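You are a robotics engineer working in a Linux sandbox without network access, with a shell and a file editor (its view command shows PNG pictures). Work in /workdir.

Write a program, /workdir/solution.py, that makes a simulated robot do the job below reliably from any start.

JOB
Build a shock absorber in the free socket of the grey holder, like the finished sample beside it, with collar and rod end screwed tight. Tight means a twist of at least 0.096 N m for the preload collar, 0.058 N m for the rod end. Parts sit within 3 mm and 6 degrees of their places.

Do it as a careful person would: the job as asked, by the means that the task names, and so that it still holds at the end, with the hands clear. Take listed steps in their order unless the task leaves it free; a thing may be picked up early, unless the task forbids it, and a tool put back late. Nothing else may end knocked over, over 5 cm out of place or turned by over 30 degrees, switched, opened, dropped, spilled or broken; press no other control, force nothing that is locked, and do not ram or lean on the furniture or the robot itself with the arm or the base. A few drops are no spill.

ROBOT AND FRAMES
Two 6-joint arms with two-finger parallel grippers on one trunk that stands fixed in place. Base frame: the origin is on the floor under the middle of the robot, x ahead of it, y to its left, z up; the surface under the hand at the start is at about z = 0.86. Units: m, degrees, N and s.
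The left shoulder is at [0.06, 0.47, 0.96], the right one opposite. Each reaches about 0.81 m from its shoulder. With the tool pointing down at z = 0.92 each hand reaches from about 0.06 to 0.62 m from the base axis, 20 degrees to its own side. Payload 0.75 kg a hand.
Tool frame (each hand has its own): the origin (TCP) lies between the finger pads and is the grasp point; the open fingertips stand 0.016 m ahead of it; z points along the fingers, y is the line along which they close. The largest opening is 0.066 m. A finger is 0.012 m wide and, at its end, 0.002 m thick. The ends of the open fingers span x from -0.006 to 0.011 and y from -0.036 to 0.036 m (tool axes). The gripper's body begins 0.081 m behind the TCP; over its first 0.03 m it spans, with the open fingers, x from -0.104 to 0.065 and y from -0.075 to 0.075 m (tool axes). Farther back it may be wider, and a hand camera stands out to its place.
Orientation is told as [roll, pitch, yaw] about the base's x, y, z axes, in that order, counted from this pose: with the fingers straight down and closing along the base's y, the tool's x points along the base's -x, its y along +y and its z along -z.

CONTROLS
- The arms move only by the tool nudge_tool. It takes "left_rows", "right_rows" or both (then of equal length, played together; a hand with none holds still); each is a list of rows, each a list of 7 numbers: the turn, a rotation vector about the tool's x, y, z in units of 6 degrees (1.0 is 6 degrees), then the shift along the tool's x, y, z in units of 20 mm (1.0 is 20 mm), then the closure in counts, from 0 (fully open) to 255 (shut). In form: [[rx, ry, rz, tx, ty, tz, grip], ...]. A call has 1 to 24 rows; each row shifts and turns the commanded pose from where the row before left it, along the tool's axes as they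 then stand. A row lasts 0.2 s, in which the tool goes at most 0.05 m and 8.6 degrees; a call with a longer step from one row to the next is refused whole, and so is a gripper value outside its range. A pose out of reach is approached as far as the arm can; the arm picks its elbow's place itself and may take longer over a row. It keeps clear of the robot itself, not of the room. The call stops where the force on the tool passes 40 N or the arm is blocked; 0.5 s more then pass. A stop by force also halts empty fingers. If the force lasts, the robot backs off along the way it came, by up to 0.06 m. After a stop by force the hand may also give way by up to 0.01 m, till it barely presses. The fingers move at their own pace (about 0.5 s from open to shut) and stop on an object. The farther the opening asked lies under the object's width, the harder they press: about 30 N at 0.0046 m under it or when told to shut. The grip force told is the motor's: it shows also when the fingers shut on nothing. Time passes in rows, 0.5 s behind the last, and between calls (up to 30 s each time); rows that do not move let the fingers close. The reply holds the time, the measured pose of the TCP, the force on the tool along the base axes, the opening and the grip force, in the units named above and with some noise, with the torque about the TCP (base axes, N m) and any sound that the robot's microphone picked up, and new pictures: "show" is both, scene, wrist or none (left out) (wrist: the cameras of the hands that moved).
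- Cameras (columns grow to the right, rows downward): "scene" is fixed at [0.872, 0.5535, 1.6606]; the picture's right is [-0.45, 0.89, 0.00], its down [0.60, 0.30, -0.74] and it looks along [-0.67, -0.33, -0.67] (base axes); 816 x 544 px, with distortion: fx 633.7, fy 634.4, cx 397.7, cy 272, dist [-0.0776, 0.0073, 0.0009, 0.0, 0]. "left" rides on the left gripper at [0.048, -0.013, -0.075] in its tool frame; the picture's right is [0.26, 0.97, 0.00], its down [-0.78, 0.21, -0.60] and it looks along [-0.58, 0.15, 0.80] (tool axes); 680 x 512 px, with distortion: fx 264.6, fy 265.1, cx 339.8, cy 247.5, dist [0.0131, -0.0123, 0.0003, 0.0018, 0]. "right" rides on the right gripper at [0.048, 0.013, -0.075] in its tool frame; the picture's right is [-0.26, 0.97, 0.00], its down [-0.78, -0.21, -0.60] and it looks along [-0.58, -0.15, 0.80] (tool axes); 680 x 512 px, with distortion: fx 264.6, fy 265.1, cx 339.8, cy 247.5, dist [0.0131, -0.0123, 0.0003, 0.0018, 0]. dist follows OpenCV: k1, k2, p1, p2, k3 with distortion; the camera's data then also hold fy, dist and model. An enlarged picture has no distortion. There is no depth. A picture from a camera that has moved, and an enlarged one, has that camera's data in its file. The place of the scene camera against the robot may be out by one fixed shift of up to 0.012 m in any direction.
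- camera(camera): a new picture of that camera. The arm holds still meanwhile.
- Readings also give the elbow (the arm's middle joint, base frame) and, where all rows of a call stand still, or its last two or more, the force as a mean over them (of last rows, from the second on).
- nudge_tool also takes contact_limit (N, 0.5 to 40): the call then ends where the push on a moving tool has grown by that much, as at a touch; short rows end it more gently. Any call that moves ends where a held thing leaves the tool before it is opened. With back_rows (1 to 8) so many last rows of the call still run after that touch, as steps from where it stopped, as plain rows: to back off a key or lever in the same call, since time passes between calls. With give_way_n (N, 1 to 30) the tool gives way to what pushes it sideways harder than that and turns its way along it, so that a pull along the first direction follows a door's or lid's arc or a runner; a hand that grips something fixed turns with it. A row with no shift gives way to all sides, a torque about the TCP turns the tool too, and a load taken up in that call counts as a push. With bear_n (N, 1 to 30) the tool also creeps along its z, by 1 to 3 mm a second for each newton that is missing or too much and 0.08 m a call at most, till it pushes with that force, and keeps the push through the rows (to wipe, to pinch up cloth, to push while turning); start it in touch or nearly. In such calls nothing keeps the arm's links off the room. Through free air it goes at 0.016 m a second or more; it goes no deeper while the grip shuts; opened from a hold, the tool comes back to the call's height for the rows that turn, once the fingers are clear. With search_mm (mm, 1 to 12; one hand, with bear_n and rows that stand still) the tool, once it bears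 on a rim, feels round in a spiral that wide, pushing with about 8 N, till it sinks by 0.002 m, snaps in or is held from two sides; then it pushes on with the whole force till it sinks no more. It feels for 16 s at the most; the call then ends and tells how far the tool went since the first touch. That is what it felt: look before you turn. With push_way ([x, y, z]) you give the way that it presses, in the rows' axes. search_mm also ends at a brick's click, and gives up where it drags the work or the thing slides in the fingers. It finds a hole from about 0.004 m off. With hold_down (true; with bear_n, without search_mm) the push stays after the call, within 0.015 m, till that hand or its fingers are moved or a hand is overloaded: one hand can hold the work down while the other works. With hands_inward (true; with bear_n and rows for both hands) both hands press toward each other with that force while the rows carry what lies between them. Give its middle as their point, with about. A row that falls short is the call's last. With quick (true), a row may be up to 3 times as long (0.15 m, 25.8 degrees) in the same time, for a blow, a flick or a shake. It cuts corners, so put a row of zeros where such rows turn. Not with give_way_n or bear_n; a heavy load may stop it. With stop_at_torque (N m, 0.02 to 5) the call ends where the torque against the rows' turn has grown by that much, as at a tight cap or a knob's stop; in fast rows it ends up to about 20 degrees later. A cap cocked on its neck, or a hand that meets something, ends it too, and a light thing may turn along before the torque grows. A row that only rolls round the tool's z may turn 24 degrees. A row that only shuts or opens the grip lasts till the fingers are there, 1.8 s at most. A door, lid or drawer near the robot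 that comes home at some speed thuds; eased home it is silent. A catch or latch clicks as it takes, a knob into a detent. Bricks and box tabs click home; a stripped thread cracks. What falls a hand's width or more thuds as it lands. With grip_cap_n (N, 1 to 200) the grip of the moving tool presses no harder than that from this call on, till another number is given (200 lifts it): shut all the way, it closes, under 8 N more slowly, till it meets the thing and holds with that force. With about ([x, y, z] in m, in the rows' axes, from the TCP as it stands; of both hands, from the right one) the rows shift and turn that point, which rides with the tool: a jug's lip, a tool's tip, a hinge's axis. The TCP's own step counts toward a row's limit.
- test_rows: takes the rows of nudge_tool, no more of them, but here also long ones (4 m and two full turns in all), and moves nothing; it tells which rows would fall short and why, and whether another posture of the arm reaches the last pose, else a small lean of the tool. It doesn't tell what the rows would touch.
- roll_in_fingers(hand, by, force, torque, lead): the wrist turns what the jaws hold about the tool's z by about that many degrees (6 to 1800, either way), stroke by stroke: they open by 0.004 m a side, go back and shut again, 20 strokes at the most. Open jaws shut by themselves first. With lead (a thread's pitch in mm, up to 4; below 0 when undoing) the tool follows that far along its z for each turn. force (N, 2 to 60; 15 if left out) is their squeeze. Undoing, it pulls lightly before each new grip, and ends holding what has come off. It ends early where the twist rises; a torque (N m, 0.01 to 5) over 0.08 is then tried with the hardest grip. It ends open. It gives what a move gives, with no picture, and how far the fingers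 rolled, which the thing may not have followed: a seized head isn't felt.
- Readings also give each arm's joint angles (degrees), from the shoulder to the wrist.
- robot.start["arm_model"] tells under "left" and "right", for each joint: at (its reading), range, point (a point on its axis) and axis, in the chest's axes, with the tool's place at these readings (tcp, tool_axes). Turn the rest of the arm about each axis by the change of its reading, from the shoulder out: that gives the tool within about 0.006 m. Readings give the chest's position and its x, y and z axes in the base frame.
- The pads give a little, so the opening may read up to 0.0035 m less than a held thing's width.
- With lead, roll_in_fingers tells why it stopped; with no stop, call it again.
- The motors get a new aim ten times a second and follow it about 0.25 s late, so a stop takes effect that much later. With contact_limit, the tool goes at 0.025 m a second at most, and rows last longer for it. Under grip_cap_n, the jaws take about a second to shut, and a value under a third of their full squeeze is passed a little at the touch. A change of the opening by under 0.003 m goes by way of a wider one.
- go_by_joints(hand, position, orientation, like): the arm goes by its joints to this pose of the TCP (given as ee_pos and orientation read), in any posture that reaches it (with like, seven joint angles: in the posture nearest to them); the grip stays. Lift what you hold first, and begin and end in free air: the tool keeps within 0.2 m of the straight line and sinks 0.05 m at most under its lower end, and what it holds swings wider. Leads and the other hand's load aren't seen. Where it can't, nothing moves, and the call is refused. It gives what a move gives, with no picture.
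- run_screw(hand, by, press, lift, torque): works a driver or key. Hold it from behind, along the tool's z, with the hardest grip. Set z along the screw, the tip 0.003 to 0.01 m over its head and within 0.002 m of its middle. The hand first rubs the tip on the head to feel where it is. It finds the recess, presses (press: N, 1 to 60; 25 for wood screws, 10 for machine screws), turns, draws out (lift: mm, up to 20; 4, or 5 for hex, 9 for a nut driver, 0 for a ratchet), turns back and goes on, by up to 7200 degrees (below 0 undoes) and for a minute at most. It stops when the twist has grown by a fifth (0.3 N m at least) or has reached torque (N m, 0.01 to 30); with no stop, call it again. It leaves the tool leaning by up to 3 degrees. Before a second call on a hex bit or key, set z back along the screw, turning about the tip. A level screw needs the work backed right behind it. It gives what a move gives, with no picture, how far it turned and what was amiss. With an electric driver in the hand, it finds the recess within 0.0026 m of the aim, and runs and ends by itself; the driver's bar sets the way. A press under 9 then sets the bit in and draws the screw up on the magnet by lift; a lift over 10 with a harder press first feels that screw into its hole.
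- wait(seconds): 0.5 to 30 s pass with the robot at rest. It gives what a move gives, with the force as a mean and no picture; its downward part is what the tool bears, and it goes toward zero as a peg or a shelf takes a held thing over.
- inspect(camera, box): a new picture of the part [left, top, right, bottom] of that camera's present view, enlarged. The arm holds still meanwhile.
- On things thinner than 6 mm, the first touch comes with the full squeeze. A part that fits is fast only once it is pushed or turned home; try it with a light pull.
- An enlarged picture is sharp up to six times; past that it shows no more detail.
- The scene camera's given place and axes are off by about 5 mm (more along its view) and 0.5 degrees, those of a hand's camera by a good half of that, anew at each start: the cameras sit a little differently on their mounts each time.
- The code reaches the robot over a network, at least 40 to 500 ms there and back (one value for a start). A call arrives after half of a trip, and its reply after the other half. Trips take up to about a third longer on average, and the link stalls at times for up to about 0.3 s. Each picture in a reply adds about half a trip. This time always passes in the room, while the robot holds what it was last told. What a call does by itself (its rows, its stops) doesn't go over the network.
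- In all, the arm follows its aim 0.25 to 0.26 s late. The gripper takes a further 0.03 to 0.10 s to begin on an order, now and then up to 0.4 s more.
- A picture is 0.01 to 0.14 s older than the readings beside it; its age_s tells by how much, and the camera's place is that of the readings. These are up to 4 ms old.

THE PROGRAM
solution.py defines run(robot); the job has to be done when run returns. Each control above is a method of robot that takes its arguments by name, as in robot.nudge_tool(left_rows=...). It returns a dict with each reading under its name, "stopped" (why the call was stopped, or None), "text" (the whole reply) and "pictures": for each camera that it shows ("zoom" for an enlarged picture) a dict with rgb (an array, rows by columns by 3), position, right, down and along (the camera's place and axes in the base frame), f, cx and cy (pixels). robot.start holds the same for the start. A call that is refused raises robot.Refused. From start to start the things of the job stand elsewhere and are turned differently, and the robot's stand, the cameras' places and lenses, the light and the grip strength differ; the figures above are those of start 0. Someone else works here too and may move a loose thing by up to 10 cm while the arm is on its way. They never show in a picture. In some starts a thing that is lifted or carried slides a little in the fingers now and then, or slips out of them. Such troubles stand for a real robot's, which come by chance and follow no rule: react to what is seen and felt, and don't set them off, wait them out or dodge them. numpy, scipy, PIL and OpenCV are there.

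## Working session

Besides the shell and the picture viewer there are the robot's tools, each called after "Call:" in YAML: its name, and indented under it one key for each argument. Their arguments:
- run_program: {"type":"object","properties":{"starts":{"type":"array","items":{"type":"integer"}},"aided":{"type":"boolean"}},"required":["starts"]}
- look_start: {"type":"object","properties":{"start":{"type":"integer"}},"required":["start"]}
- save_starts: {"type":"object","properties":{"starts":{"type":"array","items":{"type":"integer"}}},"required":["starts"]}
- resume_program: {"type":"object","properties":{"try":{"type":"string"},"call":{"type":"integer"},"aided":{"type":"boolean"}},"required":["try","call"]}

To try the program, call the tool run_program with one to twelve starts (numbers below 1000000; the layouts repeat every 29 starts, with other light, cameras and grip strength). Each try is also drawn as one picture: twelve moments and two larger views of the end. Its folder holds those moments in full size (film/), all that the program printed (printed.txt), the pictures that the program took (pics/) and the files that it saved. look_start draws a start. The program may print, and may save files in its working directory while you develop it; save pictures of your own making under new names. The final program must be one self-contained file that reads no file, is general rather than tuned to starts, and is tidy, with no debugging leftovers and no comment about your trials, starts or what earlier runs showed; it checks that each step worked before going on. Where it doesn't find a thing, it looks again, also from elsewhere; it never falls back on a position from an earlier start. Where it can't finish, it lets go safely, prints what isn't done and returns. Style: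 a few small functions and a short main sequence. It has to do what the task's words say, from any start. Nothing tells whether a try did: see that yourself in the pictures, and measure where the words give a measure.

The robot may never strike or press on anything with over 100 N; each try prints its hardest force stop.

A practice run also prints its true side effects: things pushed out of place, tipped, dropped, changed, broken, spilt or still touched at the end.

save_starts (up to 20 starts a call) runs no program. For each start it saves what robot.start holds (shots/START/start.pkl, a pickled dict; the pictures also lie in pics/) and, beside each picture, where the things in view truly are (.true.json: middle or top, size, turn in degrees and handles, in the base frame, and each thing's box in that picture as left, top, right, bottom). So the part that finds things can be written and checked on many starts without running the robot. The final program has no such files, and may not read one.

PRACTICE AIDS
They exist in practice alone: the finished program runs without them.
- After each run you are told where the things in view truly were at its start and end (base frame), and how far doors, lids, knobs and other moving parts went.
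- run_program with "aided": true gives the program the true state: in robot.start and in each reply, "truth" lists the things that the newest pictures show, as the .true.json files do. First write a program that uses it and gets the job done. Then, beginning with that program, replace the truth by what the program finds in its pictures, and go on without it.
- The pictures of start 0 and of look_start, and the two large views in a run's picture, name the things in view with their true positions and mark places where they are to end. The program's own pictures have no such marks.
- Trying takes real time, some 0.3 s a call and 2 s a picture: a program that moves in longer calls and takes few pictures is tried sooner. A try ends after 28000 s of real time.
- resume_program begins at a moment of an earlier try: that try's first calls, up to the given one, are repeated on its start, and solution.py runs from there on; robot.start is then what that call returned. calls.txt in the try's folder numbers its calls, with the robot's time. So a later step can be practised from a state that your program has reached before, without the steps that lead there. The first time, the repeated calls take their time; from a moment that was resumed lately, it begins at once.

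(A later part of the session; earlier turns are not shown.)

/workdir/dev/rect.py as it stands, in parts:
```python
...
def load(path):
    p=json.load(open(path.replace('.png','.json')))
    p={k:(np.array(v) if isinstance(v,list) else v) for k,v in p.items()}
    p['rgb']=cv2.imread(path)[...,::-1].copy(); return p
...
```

View /workdir/view/m.png

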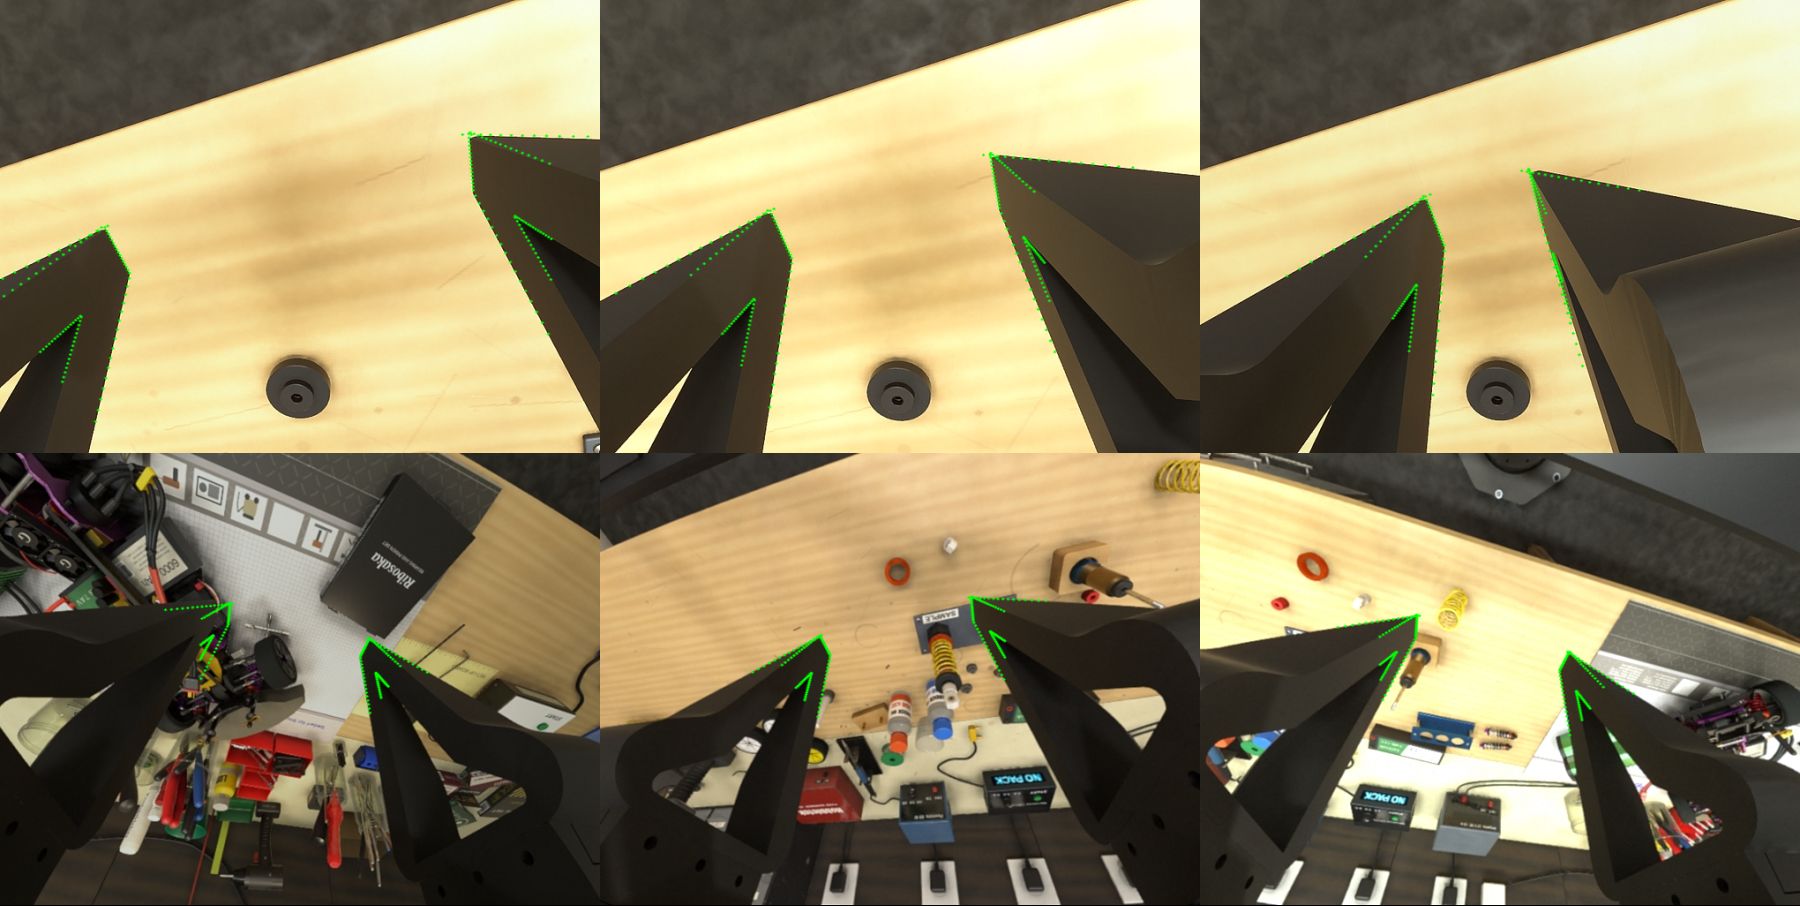

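```bash
cd /workdir; ls; ls dev runs; cat dev/base.py; cat dev/fitlib.py
```

```text
dev
pics
runs
shots
solution.py
start0
view
dev:
G.pkl
T.pkl
T2.pkl
ba.py
base.py
cal.pkl
fitlib.py
geo.py
mont.py
rect.py
survey.py
t1.py
t10.py
t2.py
t3.py
t4.py
t5.py
t6.py
t7.py
t8.py
t9.py

runs:
002_start1
004_start1
005_start1
006_start1
007_start1
008_start23
008_start3
008_start9
import numpy as np, pickle, time
from scipy.spatial.transform import Rotation as Rot
R0=np.diag([-1.,1,-1])
def rot(o): return Rot.from_euler('xyz',o,degrees=True).as_matrix()@R0
def eul(R): return Rot.from_matrix(R@R0).as_euler('xyz',degrees=True)
def proj(p,X):
    d=np.array(X)-p['position']; z=d@p['along']
    return p['cx']+p['f']*(d@p['right'])/z, p['cy']+p['f']*(d@p['down'])/z, z
def zoom(robot,cam,pic,X,r):
    u,v,z=proj(pic,X); h=r*pic['f']/z
    try:
        o=robot.inspect(camera=cam,box=[int(u-h*1.33),int(v-h),int(u+h*1.33),int(v+h)])
        return o['pictures']['zoom']
    except robot.Refused as e: print('refused',e)
def show(o,h='right'):
    print(o['t'],o[h+'_ee_pos'],o[h+'_orientation'],'F',o[h+'_ft_force'],'M',o[h+'_moment'],o[h+'_joint angles'],o[h+'_opening'],o[h+'_grip_force'],o['stopped'])
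def pose(R=np.eye(3),p=(0,0,0)):
    T=np.eye(4); T[:3,:3]=R; T[:3,3]=p; return T
inv=np.linalg.inv
def read(o,h): return pose(rot(o[h+'_orientation']),o[h+'_ee_pos'])
class Kin:
    def __init__(s,start,h):
        m=start['arm_model'][h]; k=[0,1,3,4,5,6]; s.k=k
        s.at=np.radians(m['at'])[k]; s.pt=np.array(m['point'])[k]+start['chest position']; s.ax=np.array(m['axis'])[k]; s.ax/=np.linalg.norm(s.ax,axis=1)[:,None]
        u,_,v=np.linalg.svd(np.array(m['tool_axes']).T); s.T0=pose(u@v,np.array(m['tcp'])+start['chest position'])
    def fk(s,q,jac=False):
        T=np.eye(4); J=[]
        for a,p,d in zip(s.ax,s.pt,q-s.at):
            J.append((T[:3,:3]@a,T[:3,:3]@p+T[:3,3])); R=Rot.from_rotvec(a*d).as_matrix(); T=T@pose(R,p-R@p)
        T=T@s.T0
        return (T,np.array([np.r_[a,np.cross(a,T[:3,3]-p)] for a,p in J]).T) if jac else T
    def ik(s,T,q):
        for i in range(30):
            F,J=s.fk(q,True); e=np.r_[Rot.from_matrix(T[:3,:3]@F[:3,:3].T).as_rotvec(),T[:3,3]-F[:3,3]]
            d=np.linalg.solve(J.T@J+1e-6*np.eye(6),J.T@e); q=q+d*min(1,.3/np.abs(d).max())
            if np.abs(d).max()<1e-7: break
        return q
def row(A,B,g):
    D=inv(A)@B; return [*(Rot.from_matrix(D[:3,:3]).as_rotvec(degrees=True)/6),*(D[:3,3]/.02),g]
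import numpy as np, cv2
from scipy.spatial.transform import Rotation as Rot
from scipy.optimize import least_squares
from rect import load
MM=1e-3
def pose(R=np.eye(3),p=(0,0,0)):
    T=np.eye(4); T[:3,:3]=R; T[:3,3]=p; return T
def apply(T,P): return P@T[:3,:3].T+T[:3,3]
def twist(x): return pose(Rot.from_rotvec(x[:3]).as_matrix(),x[3:6])
inv=np.linalg.inv
def campose(p):
    R=np.column_stack([p['right'],p['down'],p['along']]); u,_,v=np.linalg.svd(R); return pose(u@v,p['position'])
def pix(p,P):
    x,y=P[...,0]/P[...,2],P[...,1]/P[...,2]
    if 'dist' in p:
        k1,k2,p1,p2,k3=p['dist']; r=np.minimum(x*x+y*y,4); s=1+k1*r+k2*r*r+k3*r**3
        x,y=x*s+2*p1*x*y+p2*(r+2*x*x), y*s+p1*(r+2*y*y)+2*p2*x*y
    return np.stack([p['cx']+p['f']*x,p['cy']+p.get('fy',p['f'])*y],-1)
# solid: (kind, x, y, z0, z1, a, b, flags); round: radii at z0, z1; hex: half flats; box: half sizes; flags: which edges b,t,s; h = no volume
def line(a,b,n):
    t=(np.arange(n)[:,None]+.5)/n; return a+(b-a)*t, np.repeat([b-a],n,0)
def edges(s,eye,n):
    k,x,y,z0,z1,a,b,fl=s; out=[]
    c=np.array([x,y,0.])
    if k=='round':
        t=np.arange(4*n)*np.pi/2/n; u=np.stack([np.cos(t),np.sin(t),0*t],1); v=np.stack([-np.sin(t),np.cos(t),0*t],1)
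        if 'b' in fl: out.append((c+a*u+[0,0,z0],v))
        if 't' in fl: out.append((c+b*u+[0,0,z1],v))
        if 's' in fl:
            e=eye-c; r=a+(b-a)*(e[2]-z0)/(z1-z0); w=np.arccos(np.clip(r/np.hypot(e[0],e[1]),-1,1))
            for sg in (1,-1):
                t=np.arctan2(e[1],e[0])+sg*w; u=np.array([np.cos(t),np.sin(t),0])
                out.append(line(c+a*u+[0,0,z0],c+b*u+[0,0,z1],n))
    else:
        if k=='hex':
            t=np.arange(6)*np.pi/3; u=np.stack([np.cos(t),np.sin(t),0*t],1)/np.cos(np.pi/6); lo,hi=c+a*u+[0,0,z0],c+b*u+[0,0,z1]
        else:
            u=np.array([[a,b,0],[-a,b,0],[-a,-b,0],[a,-b,0]]); lo,hi=c+u+[0,0,z0],c+u+[0,0,z1]
        m=n if k=='hex' else 3*n
        for i in range(len(u)):
            if 'b' in fl: out.append(line(lo[i-1],lo[i],m))
            if 't' in fl: out.append(line(hi[i-1],hi[i],m))
            if 's' in fl: out.append(line(lo[i],hi[i],n))
    return out
def inside(s,P,m=0.08):
    k,x,y,z0,z1,a,b,fl=s
    X,Y,Z=np.abs(P[...,0]-x),np.abs(P[...,1]-y),P[...,2]
    ok=(Z>z0+m)&(Z<z1-m)
    if 'h' in fl or z1<=z0: return ok&False
    if k=='box': return ok&(X<a-m)&(Y<b-m)
    r=a+(b-a)*(Z-z0)/(z1-z0)-m
    return ok&((np.hypot(X,Y) if k=='round' else np.maximum(Y,X*.8660254+Y*.5))<r)
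def outline(model,eye,n=12,vis=None):
    eye=eye/MM
    E=[e for s in model for e in edges(s,eye,n)]
    P=np.vstack([e[0] for e in E]); D=np.vstack([e[1] for e in E]); D=D/np.linalg.norm(D,axis=1)[:,None]
    if vis is None:
        d=eye-P; d/=np.linalg.norm(d,axis=1)[:,None]
        Q=P[:,None]+d[:,None]*np.r_[np.geomspace(.3,8,12),np.arange(10,110,2.5)][None,:,None]
        vis=~np.any([inside(s,Q).any(1) for s in model],0)
    return P[vis]*MM,D[vis],vis
def project(p,T,P,D):
    C=apply(T,P); uv=pix(p,C); t=pix(p,C+1e-4*D@T[:3,:3].T)-uv; t/=np.linalg.norm(t,axis=1)[:,None]+1e-12
    h,w=p['rgb'].shape[:2]
    ok=(C[:,2]>.02)&(uv[:,0]>3)&(uv[:,0]<w-4)&(uv[:,1]>3)&(uv[:,1]<h-4)
    return uv,t[:,::-1]*[1,-1],ok
def search(p,uv,n,reach):
    if 'img' not in p: p['img']=cv2.GaussianBlur(p['rgb'].astype(np.float32),(0,0),.8)
    s=np.arange(-int(reach*2)-3,int(reach*2)+4)*.5
    t=n[:,::-1]*[1,-1]; prof=0
    for w in (-3,-1.5,0,1.5,3):
        q=(uv[:,None]+n[:,None]*s[None,:,None]+t[:,None]*w).astype(np.float32)
        prof=prof+cv2.remap(p['img'],q[...,0],q[...,1],cv2.INTER_CUBIC,borderMode=cv2.BORDER_REPLICATE)/5
    g=np.linalg.norm(prof[:,2:]-prof[:,:-2],axis=2); s=s[2:-2]
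    a,b,c=g[:,:-2],g[:,1:-1],g[:,2:]
    sc=np.where((b>=a)&(b>c)&(b>2.5),np.sqrt(b)*np.exp(-(s/reach)**2),0)
    j=sc.argmax(1); i=np.arange(len(j)); a,b,c=a[i,j],b[i,j],c[i,j]
    off=s[j]+.25*(a-c)/np.minimum(a-2*b+c,-1e-6)
    return off,np.where(sc[i,j]>0,np.minimum(b/12,1),0)
def coarse(p,T,model,reach,turns=(0,),scales=(1,),step=2):
    P,D,_=outline(model,inv(T)[:3,3],8); uv,n,ok=project(p,T,P,D); uv,n=uv[ok],n[ok]
    im=cv2.GaussianBlur(cv2.resize(np.sqrt(p['rgb'].astype(np.float32))*16,None,fx=1/step,fy=1/step,interpolation=cv2.INTER_AREA),(0,0),1)
    gx,gy=cv2.Sobel(im,-1,1,0)/8,cv2.Sobel(im,-1,0,1)/8; R=int(reach/step); pad=R+60
    maps=[]
    for k in range(12):
        a=k*np.pi/12; g=np.linalg.norm(gx*np.cos(a)+gy*np.sin(a),axis=2); h=np.linalg.norm(-gx*np.sin(a)+gy*np.cos(a),axis=2)
        m=np.maximum(g-1.5*h,0); maps.append(np.pad(cv2.GaussianBlur((m/(m+4)).astype(np.float32),(0,0),1),pad))
    c=uv.mean(0); best=(-1,)
    for a in np.radians(turns):
        M=np.array([[np.cos(a),-np.sin(a)],[np.sin(a),np.cos(a)]]); k=np.round((np.arctan2(n[:,1],n[:,0])+a)/np.pi*12).astype(int)%12
        for s in scales:
            q=c+s*(uv-c)@M.T; qi=np.round((q+.5)/step-.5).astype(int)+pad
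            S=sum(maps[kk][y-R:y+R+1,x-R:x+R+1] for (x,y),kk in zip(qi,k))/len(k)
            j=np.unravel_index(S.argmax(),S.shape)
            if S[j]>best[0]: best=(S[j],q+(np.array(j[::-1])-R)*step)
    Pk=P[ok]; mid=pose(p=apply(T,Pk).mean(0))
    f=lambda x: np.r_[(pix(p,apply(mid@twist(x)@inv(mid)@T,Pk))-best[1]).ravel()/30,x[:3]*3]
    x=least_squares(f,np.zeros(6)).x
    return mid@twist(x)@inv(mid)@T,best[0]
def refine(p,T,model,reaches=(10,6,4,2.5,2,1.5),sig=(.1,.02)):
    T0=T
    for reach in reaches:
        P,D,_=outline(model,inv(T)[:3,3]); uv,n,ok=project(p,T,P,D); P,uv,n=P[ok],uv[ok],n[ok]
        off,w=search(p,uv,n,reach); q=uv+n*off[:,None]
        f=lambda x: np.r_[((pix(p,apply(T@twist(x),P))-q)*n).sum(1)*w,x[:3]/sig[0]*reach/5,x[3:]/sig[1]*reach/5]
        r=least_squares(f,np.zeros(6),loss='cauchy',f_scale=reach/4,x_scale=[.01]*3+[.001]*3); T=T@twist(r.x)
    e=np.abs(r.fun[:-6])/np.maximum(w,1e-6)
    return T,np.mean((w>.3)&(e<.8))
def draw(p,T,model,im=None,col=(0,255,0),k=1):
    if im is None: im=cv2.resize(p['rgb'][...,::-1].copy(),None,fx=k,fy=k,interpolation=cv2.INTER_CUBIC)
    P,D,_=outline(model,inv(T)[:3,3]); uv,n,ok=project(p,T,P,D)
    for u in uv[ok]: cv2.circle(im,tuple(np.round(((u+.5)*k-.5)*16).astype(int)),14,col,-1,cv2.LINE_AA,4)
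    return im
```

```bash
cd /workdir; cat dev/geo.py; cat solution.py; cat dev/t10.py; cat dev/mont.py
```

```text
G=dict(pl_x=31,pl_y=66,pl_z=4,gap=70,so_r=15,so_z=29,so_in=12.7,sx=25,sy=60,s_r=3,
 hex_r=11,hex_z=31,th_r=9.8,th_z=48,tu_r=9.5,tu_z=80,co_r=7.6,co_z=83,ca_r=7.5,ca_z=87.5,ch_r=6.5,ch_z=88.5,sh_r=2,sh_z=126,
 col_r=15,col_z0=31,col_z1=40,cup_r=13.5,cup_z0=105,cup_z1=112,hub_r=6.7,hub_z=117,end_r=6.5,end_z=126,st_r=7,st_z=100.5,bx=-50,by=90,bz=-2)
def body(g,x=0,y=0,dz=0,top=True):
    m=[('hex',x,y,19+dz,g['hex_z']+dz,g['hex_r'],g['hex_r'],'t'),('round',x,y,g['hex_z']+dz,g['th_z']+dz,g['th_r'],g['th_r'],'st'),
       ('round',x,y,g['th_z']+dz,g['tu_z']+dz,g['tu_r'],g['tu_r'],'st'),('round',x,y,g['tu_z']+dz,g['co_z']+dz,g['tu_r'],g['co_r'],'t'),
       ('round',x,y,g['co_z']+dz,g['ca_z']+dz,g['ca_r'],g['ca_r'],'st'),('round',x,y,g['ca_z']+dz,g['ch_z']+dz,g['ca_r'],g['ch_r'],'t'),
       ('round',x,y,g['ch_z']+dz,g['sh_z']+dz-8,g['sh_r'],g['sh_r'],'s'),('round',x,y,g['sh_z']+dz-8,g['sh_z']+dz,g['sh_r'],g['sh_r'],'t')]
    return m
def holder(g):
    y=-g['gap']
    m=[('box',0,y/2,0,g['pl_z'],g['pl_x'],g['pl_y'],'t'),('hex',0,0,g['pl_z'],g['so_z'],g['so_r'],g['so_r'],'bts'),('hex',0,0,g['so_z'],g['so_z'],g['so_in'],g['so_in'],'th'),
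       ('hex',0,y,g['pl_z'],g['so_z'],g['so_r'],g['so_r'],'bs')]
    m+=[('round',sx*g['sx'],y/2+sy*g['sy'],g['pl_z'],g['pl_z']+1.5,g['s_r'],1.5,'b') for sx in(1,-1) for sy in (1,-1)]
    m+=[('round',0,y,g['col_z0'],g['col_z1'],g['col_r'],g['col_r'],'bts'),('round',0,y,g['col_z1'],g['tu_z'],g['tu_r'],g['tu_r'],'s'),('round',0,y,g['col_z1'],g['cup_z0'],9,9,''),
        ('round',0,y,g['cup_z0'],g['cup_z1'],g['cup_r'],g['cup_r'],'bts'),('round',0,y,g['cup_z1'],g['hub_z'],g['hub_r'],g['hub_r'],'st'),('round',0,y,g['hub_z'],g['end_z'],g['end_r'],g['end_r'],'st'),
        ('box',0,y,g['end_z'],144,4,6.5,'')]
    return m
def scene(g): return holder(g)+body(g,g['bx'],g['by'],g['bz'])
import numpy as np, pickle, time
from scipy.spatial.transform import Rotation as Rot
R0=np.diag([-1.,1,-1])
def rot(o): return Rot.from_euler('xyz',o,degrees=True).as_matrix()@R0
def eul(R): return Rot.from_matrix(R@R0).as_euler('xyz',degrees=True)
def proj(p,X):
    d=np.array(X)-p['position']; z=d@p['along']
    return p['cx']+p['f']*(d@p['right'])/z, p['cy']+p['f']*(d@p['down'])/z, z
def zoom(robot,cam,pic,X,r):
    u,v,z=proj(pic,X); h=r*pic['f']/z
    try:
        o=robot.inspect(camera=cam,box=[int(u-h*1.33),int(v-h),int(u+h*1.33),int(v+h)])
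        return o['pictures']['zoom']
    except robot.Refused as e: print('refused',e)
def show(o,h='right'):
    print(o['t'],o[h+'_ee_pos'],o[h+'_orientation'],'F',o[h+'_ft_force'],'M',o[h+'_moment'],o[h+'_joint angles'],o[h+'_opening'],o[h+'_grip_force'],o['stopped'])
def pose(R=np.eye(3),p=(0,0,0)):
    T=np.eye(4); T[:3,:3]=R; T[:3,3]=p; return T
inv=np.linalg.inv
def read(o,h): return pose(rot(o[h+'_orientation']),o[h+'_ee_pos'])
class Kin:
    def __init__(s,start,h):
        m=start['arm_model'][h]; k=[0,1,3,4,5,6]; s.k=k
        s.at=np.radians(m['at'])[k]; s.pt=np.array(m['point'])[k]+start['chest position']; s.ax=np.array(m['axis'])[k]; s.ax/=np.linalg.norm(s.ax,axis=1)[:,None]
        u,_,v=np.linalg.svd(np.array(m['tool_axes']).T); s.T0=pose(u@v,np.array(m['tcp'])+start['chest position'])
    def fk(s,q,jac=False):
        T=np.eye(4); J=[]
        for a,p,d in zip(s.ax,s.pt,q-s.at):
            J.append((T[:3,:3]@a,T[:3,:3]@p+T[:3,3])); R=Rot.from_rotvec(a*d).as_matrix(); T=T@pose(R,p-R@p)
        T=T@s.T0
        return (T,np.array([np.r_[a,np.cross(a,T[:3,3]-p)] for a,p in J]).T) if jac else T
    def ik(s,T,q):
        for i in range(30):
            F,J=s.fk(q,True); e=np.r_[Rot.from_matrix(T[:3,:3]@F[:3,:3].T).as_rotvec(),T[:3,3]-F[:3,3]]
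            d=np.linalg.solve(J.T@J+1e-6*np.eye(6),J.T@e); q=q+d*min(1,.3/np.abs(d).max())
            if np.abs(d).max()<1e-7: break
        return q
def row(A,B,g):
    D=inv(A)@B; return [*(Rot.from_matrix(D[:3,:3]).as_rotvec(degrees=True)/6),*(D[:3,3]/.02),g]
def run(robot):
    s=robot.start; log=[]; rng=np.random.default_rng(1); t0=time.time()
    T={t['name']:t for t in s['truth']}; S=np.array(T['finished shock absorber']['centre'])+[0,.072,0]; S[2]=.86
    for h,sg in (('left',1),('right',-1)): robot.go_by_joints(hand=h,position=[0.25,sg*.42,1.15],orientation=[0,0,0])
    for h,sg in (('right',-1),('left',1)):
        K=Kin(s,h); n=0; sh=np.array([.06,sg*.47,.96])
        while n<16:
            pos=S+[rng.uniform(-.2,0),rng.uniform(-.16,.16)+sg*.05,rng.uniform(.1,.22)]
            if pos[2]<1.05 and pos[0]>S[0]-.12: continue
            yaw=np.degrees(np.arctan2(*(S-pos)[1::-1]))+rng.uniform(-30,30); ori=[rng.uniform(-8,8),rng.uniform(-50,-5),yaw]
            if abs(yaw+sg*30)>65: continue
            C=pose(rot(ori),pos); w=pos-.2*C[:3,2]
            if np.linalg.norm(w-sh)>.585: continue
            cam=pos+C[:3,:3]@[.048,-sg*.013,-.075]; d=C[:3,:3].T@(S+[0,-.02,.04]-cam); d/=np.linalg.norm(d)
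            if d@np.array([-.35,0,.93])<.9 or d[0]<-.5: continue
            robot.go_by_joints(hand=h,position=[pos[0],pos[1],max(pos[2],1.08)],orientation=ori) if pos[2]<1.06 else None
            o=robot.go_by_joints(hand=h,position=list(pos),orientation=ori); n+=1
            p=o if False else robot.inspect(camera=h,box=[130,0,550,316])['pictures']['zoom']
            log.append((h,C,{k:v for k,v in o.items() if k!='pictures'},p))
            if pos[2]<1.06: robot.go_by_joints(hand=h,position=[pos[0],pos[1],1.08],orientation=ori)
        robot.go_by_joints(hand=h,position=[0.25,sg*.42,1.15],orientation=[0,0,0])
    pickle.dump((S,{k:v for k,v in s.items() if k!='pictures'},log),open('log.pkl','wb'))
    print('real',time.time()-t0)
from fitlib import *
import pickle,base,json
np.set_printoptions(suppress=True,linewidth=220,precision=2)
from mont import mont
# finger edges as free 3D segments, mirrored in y
def segs(g,op):
    S=[]
    for s in (1,-1):
        def P(x,y,z): return np.array([x,s*(op/2+y),z])
        A,B=P(g['xa'],g['y0'],g['zt']),P(g['xb'],g['y0'],g['zt']); L=30
        S+=[(A,B),(A,P(g['xa']-g['ka']*L,g['y0']+g['ky']*L,g['zt']-L)),(B,P(g['xb']+g['kb']*L,g['y0']+g['ky']*L,g['zt']-L))]
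        S+=[(P(g['xb'],g['y1'],g['zt']),P(g['xb']+g['kb']*L,g['y1']+g['ko']*L,g['zt']-L))]
        C=P(g['xc'],g['y0']+g['ky']*g['zc'],g['zt']-g['zc'])
        S+=[(C,C+[-g['kc']*12,s*g['ky']*12,-12]),(C,C+[g['kd']*12,s*g['ky']*12,-12])]
    E=[line(a,b,16) for a,b in S]; P=np.vstack([e[0] for e in E]); D=np.vstack([e[1] for e in E])
    return P*MM,D/np.linalg.norm(D,axis=1)[:,None]
g=dict(xa=1.5,xb=11.5,y0=0,zt=16,ka=.22,kb=.27,ky=.02,y1=1.2,ko=.36,xc=6.5,zc=20,kc=.22,kd=.27)
views=[]
for st in range(40):
    s=pickle.load(open(f'shots/{st}/start.pkl','rb'))
    for h in ('left','right'):
        p=s['pictures'][h]; views.append(dict(p=[p],op=[s[h+'_opening']*1e3],T0=inv(campose(p))@base.read(s,h),k=1))
T0={h:np.mean([v['T0'] for v in views[i::2]],0) for i,h in enumerate(('left','right'))}; print(inv(T0['left']),inv(T0['right']),sep='\n')
print('spread of the told mount',np.std([inv(v['T0'])[:3,3] for v in views[::2]],0)*1e3, np.std([inv(v['T0'])[:3,:3] for v in views[::2]],0)*57)
views.append(dict(p=[load(f'runs/007_start1/pics/{n}_zoom.png') for n in('011','013','016')],op=[65.9,40,18.9],T0=views[3]['T0'],k=2.2))
for v in views:
    v['T']=v['T0']; best=-1
    P,D=segs(g,v['op'][0]); p=v['p'][0]; gray=cv2.GaussianBlur(p['rgb'].astype(np.float32).mean(2),(0,0),1.5*v['k']); mag=np.sqrt(np.hypot(cv2.Sobel(gray,-1,1,0),cv2.Sobel(gray,-1,0,1)))
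    for d in np.mgrid[-7:8,-7:8,-7:8].reshape(3,-1).T*MM:
        uv=np.clip(pix(p,apply(v['T0'],P+d)),0,500).astype(int); sc=mag[uv[:,1],uv[:,0]].sum()
        if sc>best: best=sc; v['T']=v['T0']@pose(p=d)
names=list(g)
for reach in (5,4,4,3,3,2,2,1.5,1.5):
    n=len(names); N=n+6*len(views); A=np.zeros((N,N)); b=np.zeros(N); inl=[]
    for k,v in enumerate(views):
        idx=np.r_[:n,n+6*k:n+6*k+6]
        for p,op in zip(v['p'],v['op']):
            P,D=segs(g,op); uv,nn,ok=project(p,v['T'],P,D); off,w=search(p,uv,nn,reach*v['k']); J=[]
            for nm in names:
                g2=dict(g); g2[nm]+=1e-3; J.append(((pix(p,apply(v['T'],segs(g2,op)[0]))-uv)*nn).sum(1)/1e-3)
            for i in range(6): J.append(((pix(p,apply(v['T']@twist(np.eye(6)[i]*1e-6),P))-uv)*nn).sum(1)/1e-6)
            J=np.array(J).T; W=w**2*ok/(1+(off/(reach*v['k']/3))**2)*(5 if v['k']>1 else 1); A[np.ix_(idx,idx)]+=J.T@(J*W[:,None]); b[idx]+=J.T@(W*off); inl+=list(np.abs(off[w>.3])<.7)
        D=inv(v['T0'])@v['T']; x=np.r_[Rot.from_matrix(D[:3,:3]).as_rotvec(),D[:3,3]]; pr=1/np.r_[[.01]*3,[.004]*3]**2; i=idx[n:]; A[i,i]+=pr; b[i]-=pr*x; v['x']=x
    A[:n,:n]+=np.eye(n)*.1; x=np.linalg.solve(A,b)
    for i,nm in enumerate(names): g[nm]+=x[i]
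    for k,v in enumerate(views): v['T']=v['T']@twist(x[n+6*k:][:6])
print(np.mean(inl),{k:round(float(v),3) for k,v in g.items()})
X=np.array([v['x'] for v in views])*np.r_[[57.3]*3,[1e3]*3]; print(X.mean(0),X.std(0),np.abs(X).max(0),X[3],X[-1])
ims=[]
for v in views[-1:]+views[:3]:
    for p,op in zip(v['p'],v['op']):
        im=p['rgb'][...,::-1].copy()
        for u in pix(p,apply(v['T'],segs(g,op)[0])): cv2.circle(im,tuple(np.round(u*16).astype(int)),14,(0,255,0),-1,cv2.LINE_AA,4)
        ims.append(im)
mont(ims,'view/m.png',3,600)
import sys,cv2,numpy as np
def mont(files,out,cols=3,w=600):
    ims=[]
    for f in files:
        im=cv2.imread(f) if isinstance(f,str) else f
        im=cv2.resize(im,(w,int(round(w*im.shape[0]/im.shape[1]))),interpolation=cv2.INTER_AREA if im.shape[1]>w else cv2.INTER_CUBIC)
        if isinstance(f,str): cv2.putText(im,'/'.join(f.split('/')[-1:]),(4,14),0,0.45,(0,255,255),1)
        ims.append(im)
    H=max(i.shape[0] for i in ims)
    ims=[np.pad(i,((0,H-i.shape[0]),(0,0),(0,0))) for i in ims]
    while len(ims)%cols: ims.append(ims[0]*0)
    cv2.imwrite(out,np.vstack([np.hstack(ims[i:i+cols]) for i in range(0,len(ims),cols)]))
if __name__=='__main__': mont(sys.argv[4:],sys.argv[1],int(sys.argv[2]),int(sys.argv[3]))
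```

View /workdir/start0/pics/000_scene.png

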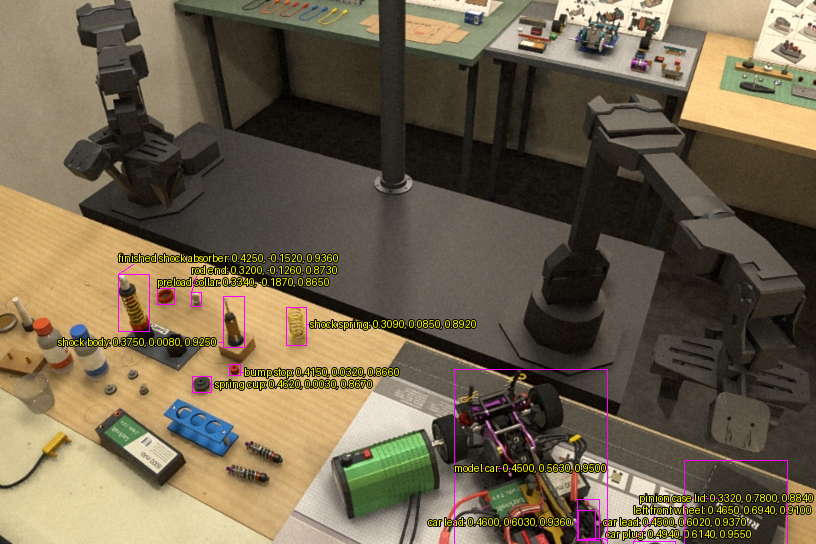

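```bash
cd /workdir; ls runs/*/pics | head -120; python3 -c "
import pickle,json
print(pickle.load(open('dev/G.pkl','rb')))
for st in range(29):
    T=json.load(open(f'shots/{st}/pics/000_scene.true.json'))
    T=T if isinstance(T,list) else T.get('things',T)
    s=pickle.load(open(f'shots/{st}/start.pkl','rb'))
    print(st,[ (t['name'][:9],[round(x,3) for x in t['centre'][:2]],round(t.get('yaw',0))) for t in T if t['name'] in ('preload collar','bump stop','shock spring','spring cup','rod end','finished shock absorber')], s['pictures']['scene']['position'])
"
```

```text
runs/002_start1/pics:
000_left.json
000_left.png
000_right.json
000_right.png
000_scene.json
000_scene.png

runs/004_start1/pics:
000_left.json
000_left.png
000_right.json
000_right.png
000_scene.json
000_scene.png
001_zoom.json
001_zoom.png
002_zoom.json
002_zoom.png
003_zoom.json
003_zoom.png
004_zoom.json
004_zoom.png
008_right.json
008_right.png
009_zoom.json
009_zoom.png
010_zoom.json
010_zoom.png
011_zoom.json
011_zoom.png
012_scene.json
012_scene.png

runs/005_start1/pics:
000_left.json
000_left.png
000_right.json
000_right.png
000_scene.json
000_scene.png
005_right.json
005_right.png

runs/006_start1/pics:
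000_left.json
000_left.png
000_right.json
000_right.png
000_scene.json
000_scene.png
005_right.json
005_right.png
009_right.json
009_right.png
010_zoom.json
010_zoom.png
011_zoom.json
011_zoom.png
012_zoom.json
012_zoom.png
013_zoom.json
013_zoom.png
014_scene.json
014_scene.png
015_zoom.json
015_zoom.png
019_right.json
019_right.png
020_zoom.json
020_zoom.png
021_zoom.json
021_zoom.png
022_zoom.json
022_zoom.png

runs/007_start1/pics:
000_left.json
000_left.png
000_right.json
000_right.png
000_scene.json
000_scene.png
003_left.json
003_left.png
004_zoom.json
004_zoom.png
006_zoom.json
006_zoom.png
011_zoom.json
011_zoom.png
013_zoom.json
013_zoom.png
016_zoom.json
016_zoom.png
018_zoom.json
018_zoom.png
019_right.json
019_right.png
025_zoom.json
025_zoom.png
028_zoom.json
028_zoom.png
030_zoom.json
030_zoom.png
033_zoom.json
033_zoom.png
037_zoom.json
037_zoom.png
041_zoom.json
041_zoom.png
045_zoom.json
045_zoom.png
049_zoom.json
049_zoom.png

runs/008_start23/pics:
000_left.json
000_left.png
000_right.json
{'pl_x': np.float64(30.36244475530111), 'pl_y': np.float64(64.73061794198456), 'pl_z': np.float64(5.665301406908701), 'gap': np.float64(72.03947089307859), 'so_r': np.float64(14.72927228107896), 'so_z': np.float64(31.131217526515993), 'so_in': np.float64(12.47618545087094), 'sx': np.float64(25.259556575121213), 'sy': np.float64(59.25265975064958), 's_r': np.float64(2.2322744190094874), 'hex_r': np.float64(10.61096733992466), 'hex_z': np.float64(35.27723365723547), 'th_r': np.float64(9.9135847791383), 'th_z': np.float64(49.81237424642057), 'tu_r': np.float64(9.57075247710541), 'tu_z': np.float64(79.12196845978514), 'co_r': np.float64(7.426442994647228), 'co_z': np.float64(81.56313905584524), 'ca_r': np.float64(7.48423592066002), 'ca_z': np.float64(86.11353186928513),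 'ch_r': np.float64(7.48127157861288), 'ch_z': np.float64(86.11265973114119), 'sh_r': np.float64(2.011815452844594), 'sh_z': 126.0, 'col_r': np.float64(14.987945950960498), 'col_z0': np.float64(35.91914155796524), 'col_z1': np.float64(44.97799387890017), 'cup_r': np.float64(13.46100484952938), 'cup_z0': np.float64(109.89371952029235), 'cup_z1': np.float64(115.57594478531725), 'hub_r': np.float64(6.806652222521691), 'hub_z': np.float64(120.33320340273723), 'end_r': np.float64(6.530990063462419), 'end_z': np.float64(129.11141340399024), 'st_r': 6.822612085769981, 'st_z': 101.14619883040936, 'bx': -50, 'by': 88, 'bz': -2}
0 [('bump stop', [0.415, 0.032], -5), ('shock spr', [0.309, 0.085], 94), ('spring cu', [0.462, 0.003], -152), ('preload c', [0.334, -0.187], -110), ('rod end', [0.32, -0.126], 133), ('finished ', [0.425, -0.152], -90)] [0.872  0.5535 1.6606]
1 [('bump stop', [0.408, -0.225], -14), ('shock spr', [0.342, -0.009], -70), ('spring cu', [0.392, -0.342], 141), ('preload c', [0.35, -0.177], -94), ('rod end', [0.373, -0.121], -15), ('finished ', [0.475, -0.202], -90)] [0.7809 0.1508 1.5279]
2 [('bump stop', [0.41, 0.092], 112), ('shock spr', [0.481, -0.128], 171), ('spring cu', [0.373, 0.239], -94), ('preload c', [0.366, -0.058], 80), ('rod end', [0.504, -0.08], 16), ('finished ', [0.475, -0.002], -90)] [0.4116 0.5566 1.5674]
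3 [('bump stop', [0.282, 0.091], 32), ('shock spr', [0.341, -0.283], 33), ('spring cu', [0.313, -0.042], -136), ('preload c', [0.334, -0.148], 13), ('rod end', [0.343, -0.199], -94), ('finished ', [0.425, -0.102], -90)] [ 0.7065 -0.2715  1.57  ]
4 [('bump stop', [0.362, 0.131], 22), ('shock spr', [0.391, -0.009], -102), ('spring cu', [0.424, -0.233], -93), ('preload c', [0.433, -0.126], 115), ('rod end', [0.466, -0.248], -176), ('finished ', [0.475, -0.052], -90)] [0.744  0.1901 1.679 ]
5 [('bump stop', [0.424, 0.252], 79), ('shock spr', [0.441, 0.108], 96), ('spring cu', [0.298, 0.171], 9), ('preload c', [0.329, 0.0], 16), ('rod end', [0.46, -0.177], -145), ('finished ', [0.425, -0.052], -90)] [0.5968 0.5574 1.5126]
6 [('bump stop', [0.383, -0.179], 176), ('shock spr', [0.45, 0.116], -90), ('spring cu', [0.25, 0.172], -119), ('preload c', [0.322, -0.025], -17), ('rod end', [0.376, -0.12], -174), ('finished ', [0.425, -0.052], -90)] [0.8506 0.0187 1.4633]
7 [('bump stop', [0.351, 0.17], 179), ('shock spr', [0.303, -0.035], -10), ('spring cu', [0.463, 0.091], 179), ('preload c', [0.294, -0.119], -35), ('rod end', [0.356, -0.058], 137), ('finished ', [0.425, -0.052], -90)] [0.7058 0.3094 1.5243]
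8 [('bump stop', [0.328, -0.062], 51), ('shock spr', [0.365, 0.178], 76), ('spring cu', [0.451, 0.13], 34), ('preload c', [0.261, -0.003], 89), ('rod end', [0.364, -0.156], -132), ('finished ', [0.425, -0.052], -90)] [ 0.8696 -0.1078  1.4118]
9 [('bump stop', [0.349, -0.055], -53), ('shock spr', [0.453, 0.073], 53), ('spring cu', [0.404, 0.146], 174), ('preload c', [0.308, -0.008], -47), ('rod end', [0.399, -0.165], 160), ('finished ', [0.425, -0.102], -90)] [0.8366 0.224  1.3981]
10 [('bump stop', [0.398, -0.043], 148), ('shock spr', [0.484, -0.325], -117), ('spring cu', [0.366, 0.104], 155), ('preload c', [0.382, -0.106], 26), ('rod end', [0.474, -0.252], 45), ('finished ', [0.475, -0.152], -90)] [0.8211 0.1763 1.5276]
11 [('bump stop', [0.388, 0.005], 59), ('shock spr', [0.405, -0.062], -91), ('spring cu', [0.488, 0.093], -112), ('preload c', [0.304, -0.134], -9), ('rod end', [0.364, -0.031], 175), ('finished ', [0.475, -0.102], -90)] [0.7208 0.1683 1.6024]
12 [('bump stop', [0.331, -0.129], 18), ('shock spr', [0.291, 0.166], 146), ('spring cu', [0.342, 0.277], -74), ('preload c', [0.447, -0.088], -52), ('rod end', [0.312, -0.022], 105), ('finished ', [0.425, -0.002], -90)] [-0.1388  0.3531  1.6419]
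13 [('bump stop', [0.389, -0.046], -94), ('shock spr', [0.352, 0.016], 119), ('spring cu', [0.339, -0.123], 48), ('preload c', [0.311, -0.18], -154), ('rod end', [0.441, -0.219], 26), ('finished ', [0.475, -0.152], -90)] [ 0.8331 -0.2939  1.4643]
14 [('bump stop', [0.312, -0.152], 77), ('shock spr', [0.297, 0.078], -75), ('spring cu', [0.468, 0.143], -26), ('preload c', [0.267, -0.123], 22), ('rod end', [0.27, -0.205], 18), ('finished ', [0.425, -0.102], -90)] [-0.1783 -0.3795  1.5637]
15 [('bump stop', [0.341, -0.122], 59), ('shock spr', [0.327, 0.099], -37), ('spring cu', [0.333, -0.169], 79), ('preload c', [0.388, -0.224], 97), ('rod end', [0.412, -0.357], 150), ('finished ', [0.425, -0.152], -90)] [0.5326 0.2734 1.6749]
16 [('bump stop', [0.263, -0.218], -81), ('shock spr', [0.34, -0.13], -96), ('spring cu', [0.291, -0.004], -41), ('preload c', [0.304, -0.273], 70), ('rod end', [0.289, -0.373], 145)] [-0.2316 -0.4355  1.6049]
17 [('bump stop', [0.526, -0.225], 16), ('shock spr', [0.405, -0.058], 107), ('spring cu', [0.416, -0.309], -143), ('preload c', [0.376, -0.174], 20), ('rod end', [0.478, -0.231], 7), ('finished ', [0.525, -0.152], -90)] [0.6361 0.2384 1.5868]
18 [('bump stop', [0.272, 0.001], 54), ('shock spr', [0.274, -0.149], 87), ('spring cu', [0.418, 0.153], 171), ('preload c', [0.341, -0.01], -85), ('rod end', [0.356, -0.159], -62), ('finished ', [0.425, -0.052], -90)] [0.6379 0.3969 1.5062]
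19 [('bump stop', [0.413, -0.184], -144), ('shock spr', [0.367, -0.018], 93), ('spring cu', [0.406, 0.19], -39), ('preload c', [0.343, -0.106], 90), ('rod end', [0.303, -0.139], 38), ('finished ', [0.475, -0.052], -90)] [0.7413 0.428  1.4411]
20 [('bump stop', [0.512, -0.152], 71), ('shock spr', [0.431, 0.172], 77), ('spring cu', [0.411, -0.012], 110), ('preload c', [0.36, -0.074], 40), ('rod end', [0.407, -0.092], -135), ('finished ', [0.475, -0.102], -90)] [0.6332 0.5738 1.4369]
21 [('bump stop', [0.288, -0.229], 126), ('shock spr', [0.423, -0.245], 15), ('spring cu', [0.356, -0.165], 118), ('preload c', [0.287, -0.064], -21), ('rod end', [0.383, -0.267], -91), ('finished ', [0.425, -0.152], -90)] [ 0.6618 -0.3418  1.5724]
22 [('bump stop', [0.389, 0.083], 141), ('shock spr', [0.429, -0.118], -42), ('spring cu', [0.379, -0.14], -179), ('preload c', [0.382, -0.056], 155), ('rod end', [0.471, -0.163], -31), ('finished ', [0.525, -0.202], -90)] [ 0.7269 -0.2936  1.6376]
23 [('bump stop', [0.372, 0.135], -36), ('shock spr', [0.269, -0.084], -139), ('spring cu', [0.292, 0.019], -146), ('preload c', [0.33, -0.078], -112), ('rod end', [0.464, -0.208], 78), ('finished ', [0.425, -0.102], -90)] [0.6816 0.2572 1.6004]
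24 [('bump stop', [0.437, 0.251], -149), ('shock spr', [0.365, -0.077], 27), ('spring cu', [0.468, -0.101], -67), ('preload c', [0.372, -0.178], -142), ('rod end', [0.442, -0.188], 7), ('finished ', [0.525, -0.052], -90)] [-0.1199 -0.3737  1.457 ]
25 [('bump stop', [0.321, 0.058], -161), ('shock spr', [0.345, 0.223], 17), ('spring cu', [0.498, 0.128], -72), ('preload c', [0.383, -0.056], 136), ('rod end', [0.399, -0.108], -169), ('finished ', [0.475, -0.052], -90)] [ 0.742  -0.0773  1.6069]
26 [('bump stop', [0.267, 0.096], 75), ('shock spr', [0.254, -0.086], -46), ('spring cu', [0.311, -0.106], 18), ('preload c', [0.317, -0.003], -35), ('rod end', [0.426, -0.173], -173), ('finished ', [0.425, -0.102], -90)] [-0.1506 -0.4441  1.5184]
27 [('bump stop', [0.502, 0.108], -103), ('shock spr', [0.369, -0.065], 129), ('spring cu', [0.442, -0.149], -72), ('preload c', [0.365, 0.083], -106), ('rod end', [0.347, -0.002], 162), ('finished ', [0.475, -0.052], -90)] [-0.1458  0.4082  1.4113]
28 [('bump stop', [0.493, 0.033], 15), ('shock spr', [0.349, -0.017], -135), ('spring cu', [0.508, -0.279], -155), ('preload c', [0.321, -0.154], 132), ('rod end', [0.378, -0.1], -34), ('finished ', [0.475, -0.152], -90)] [0.9151 0.1548 1.4143]
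```

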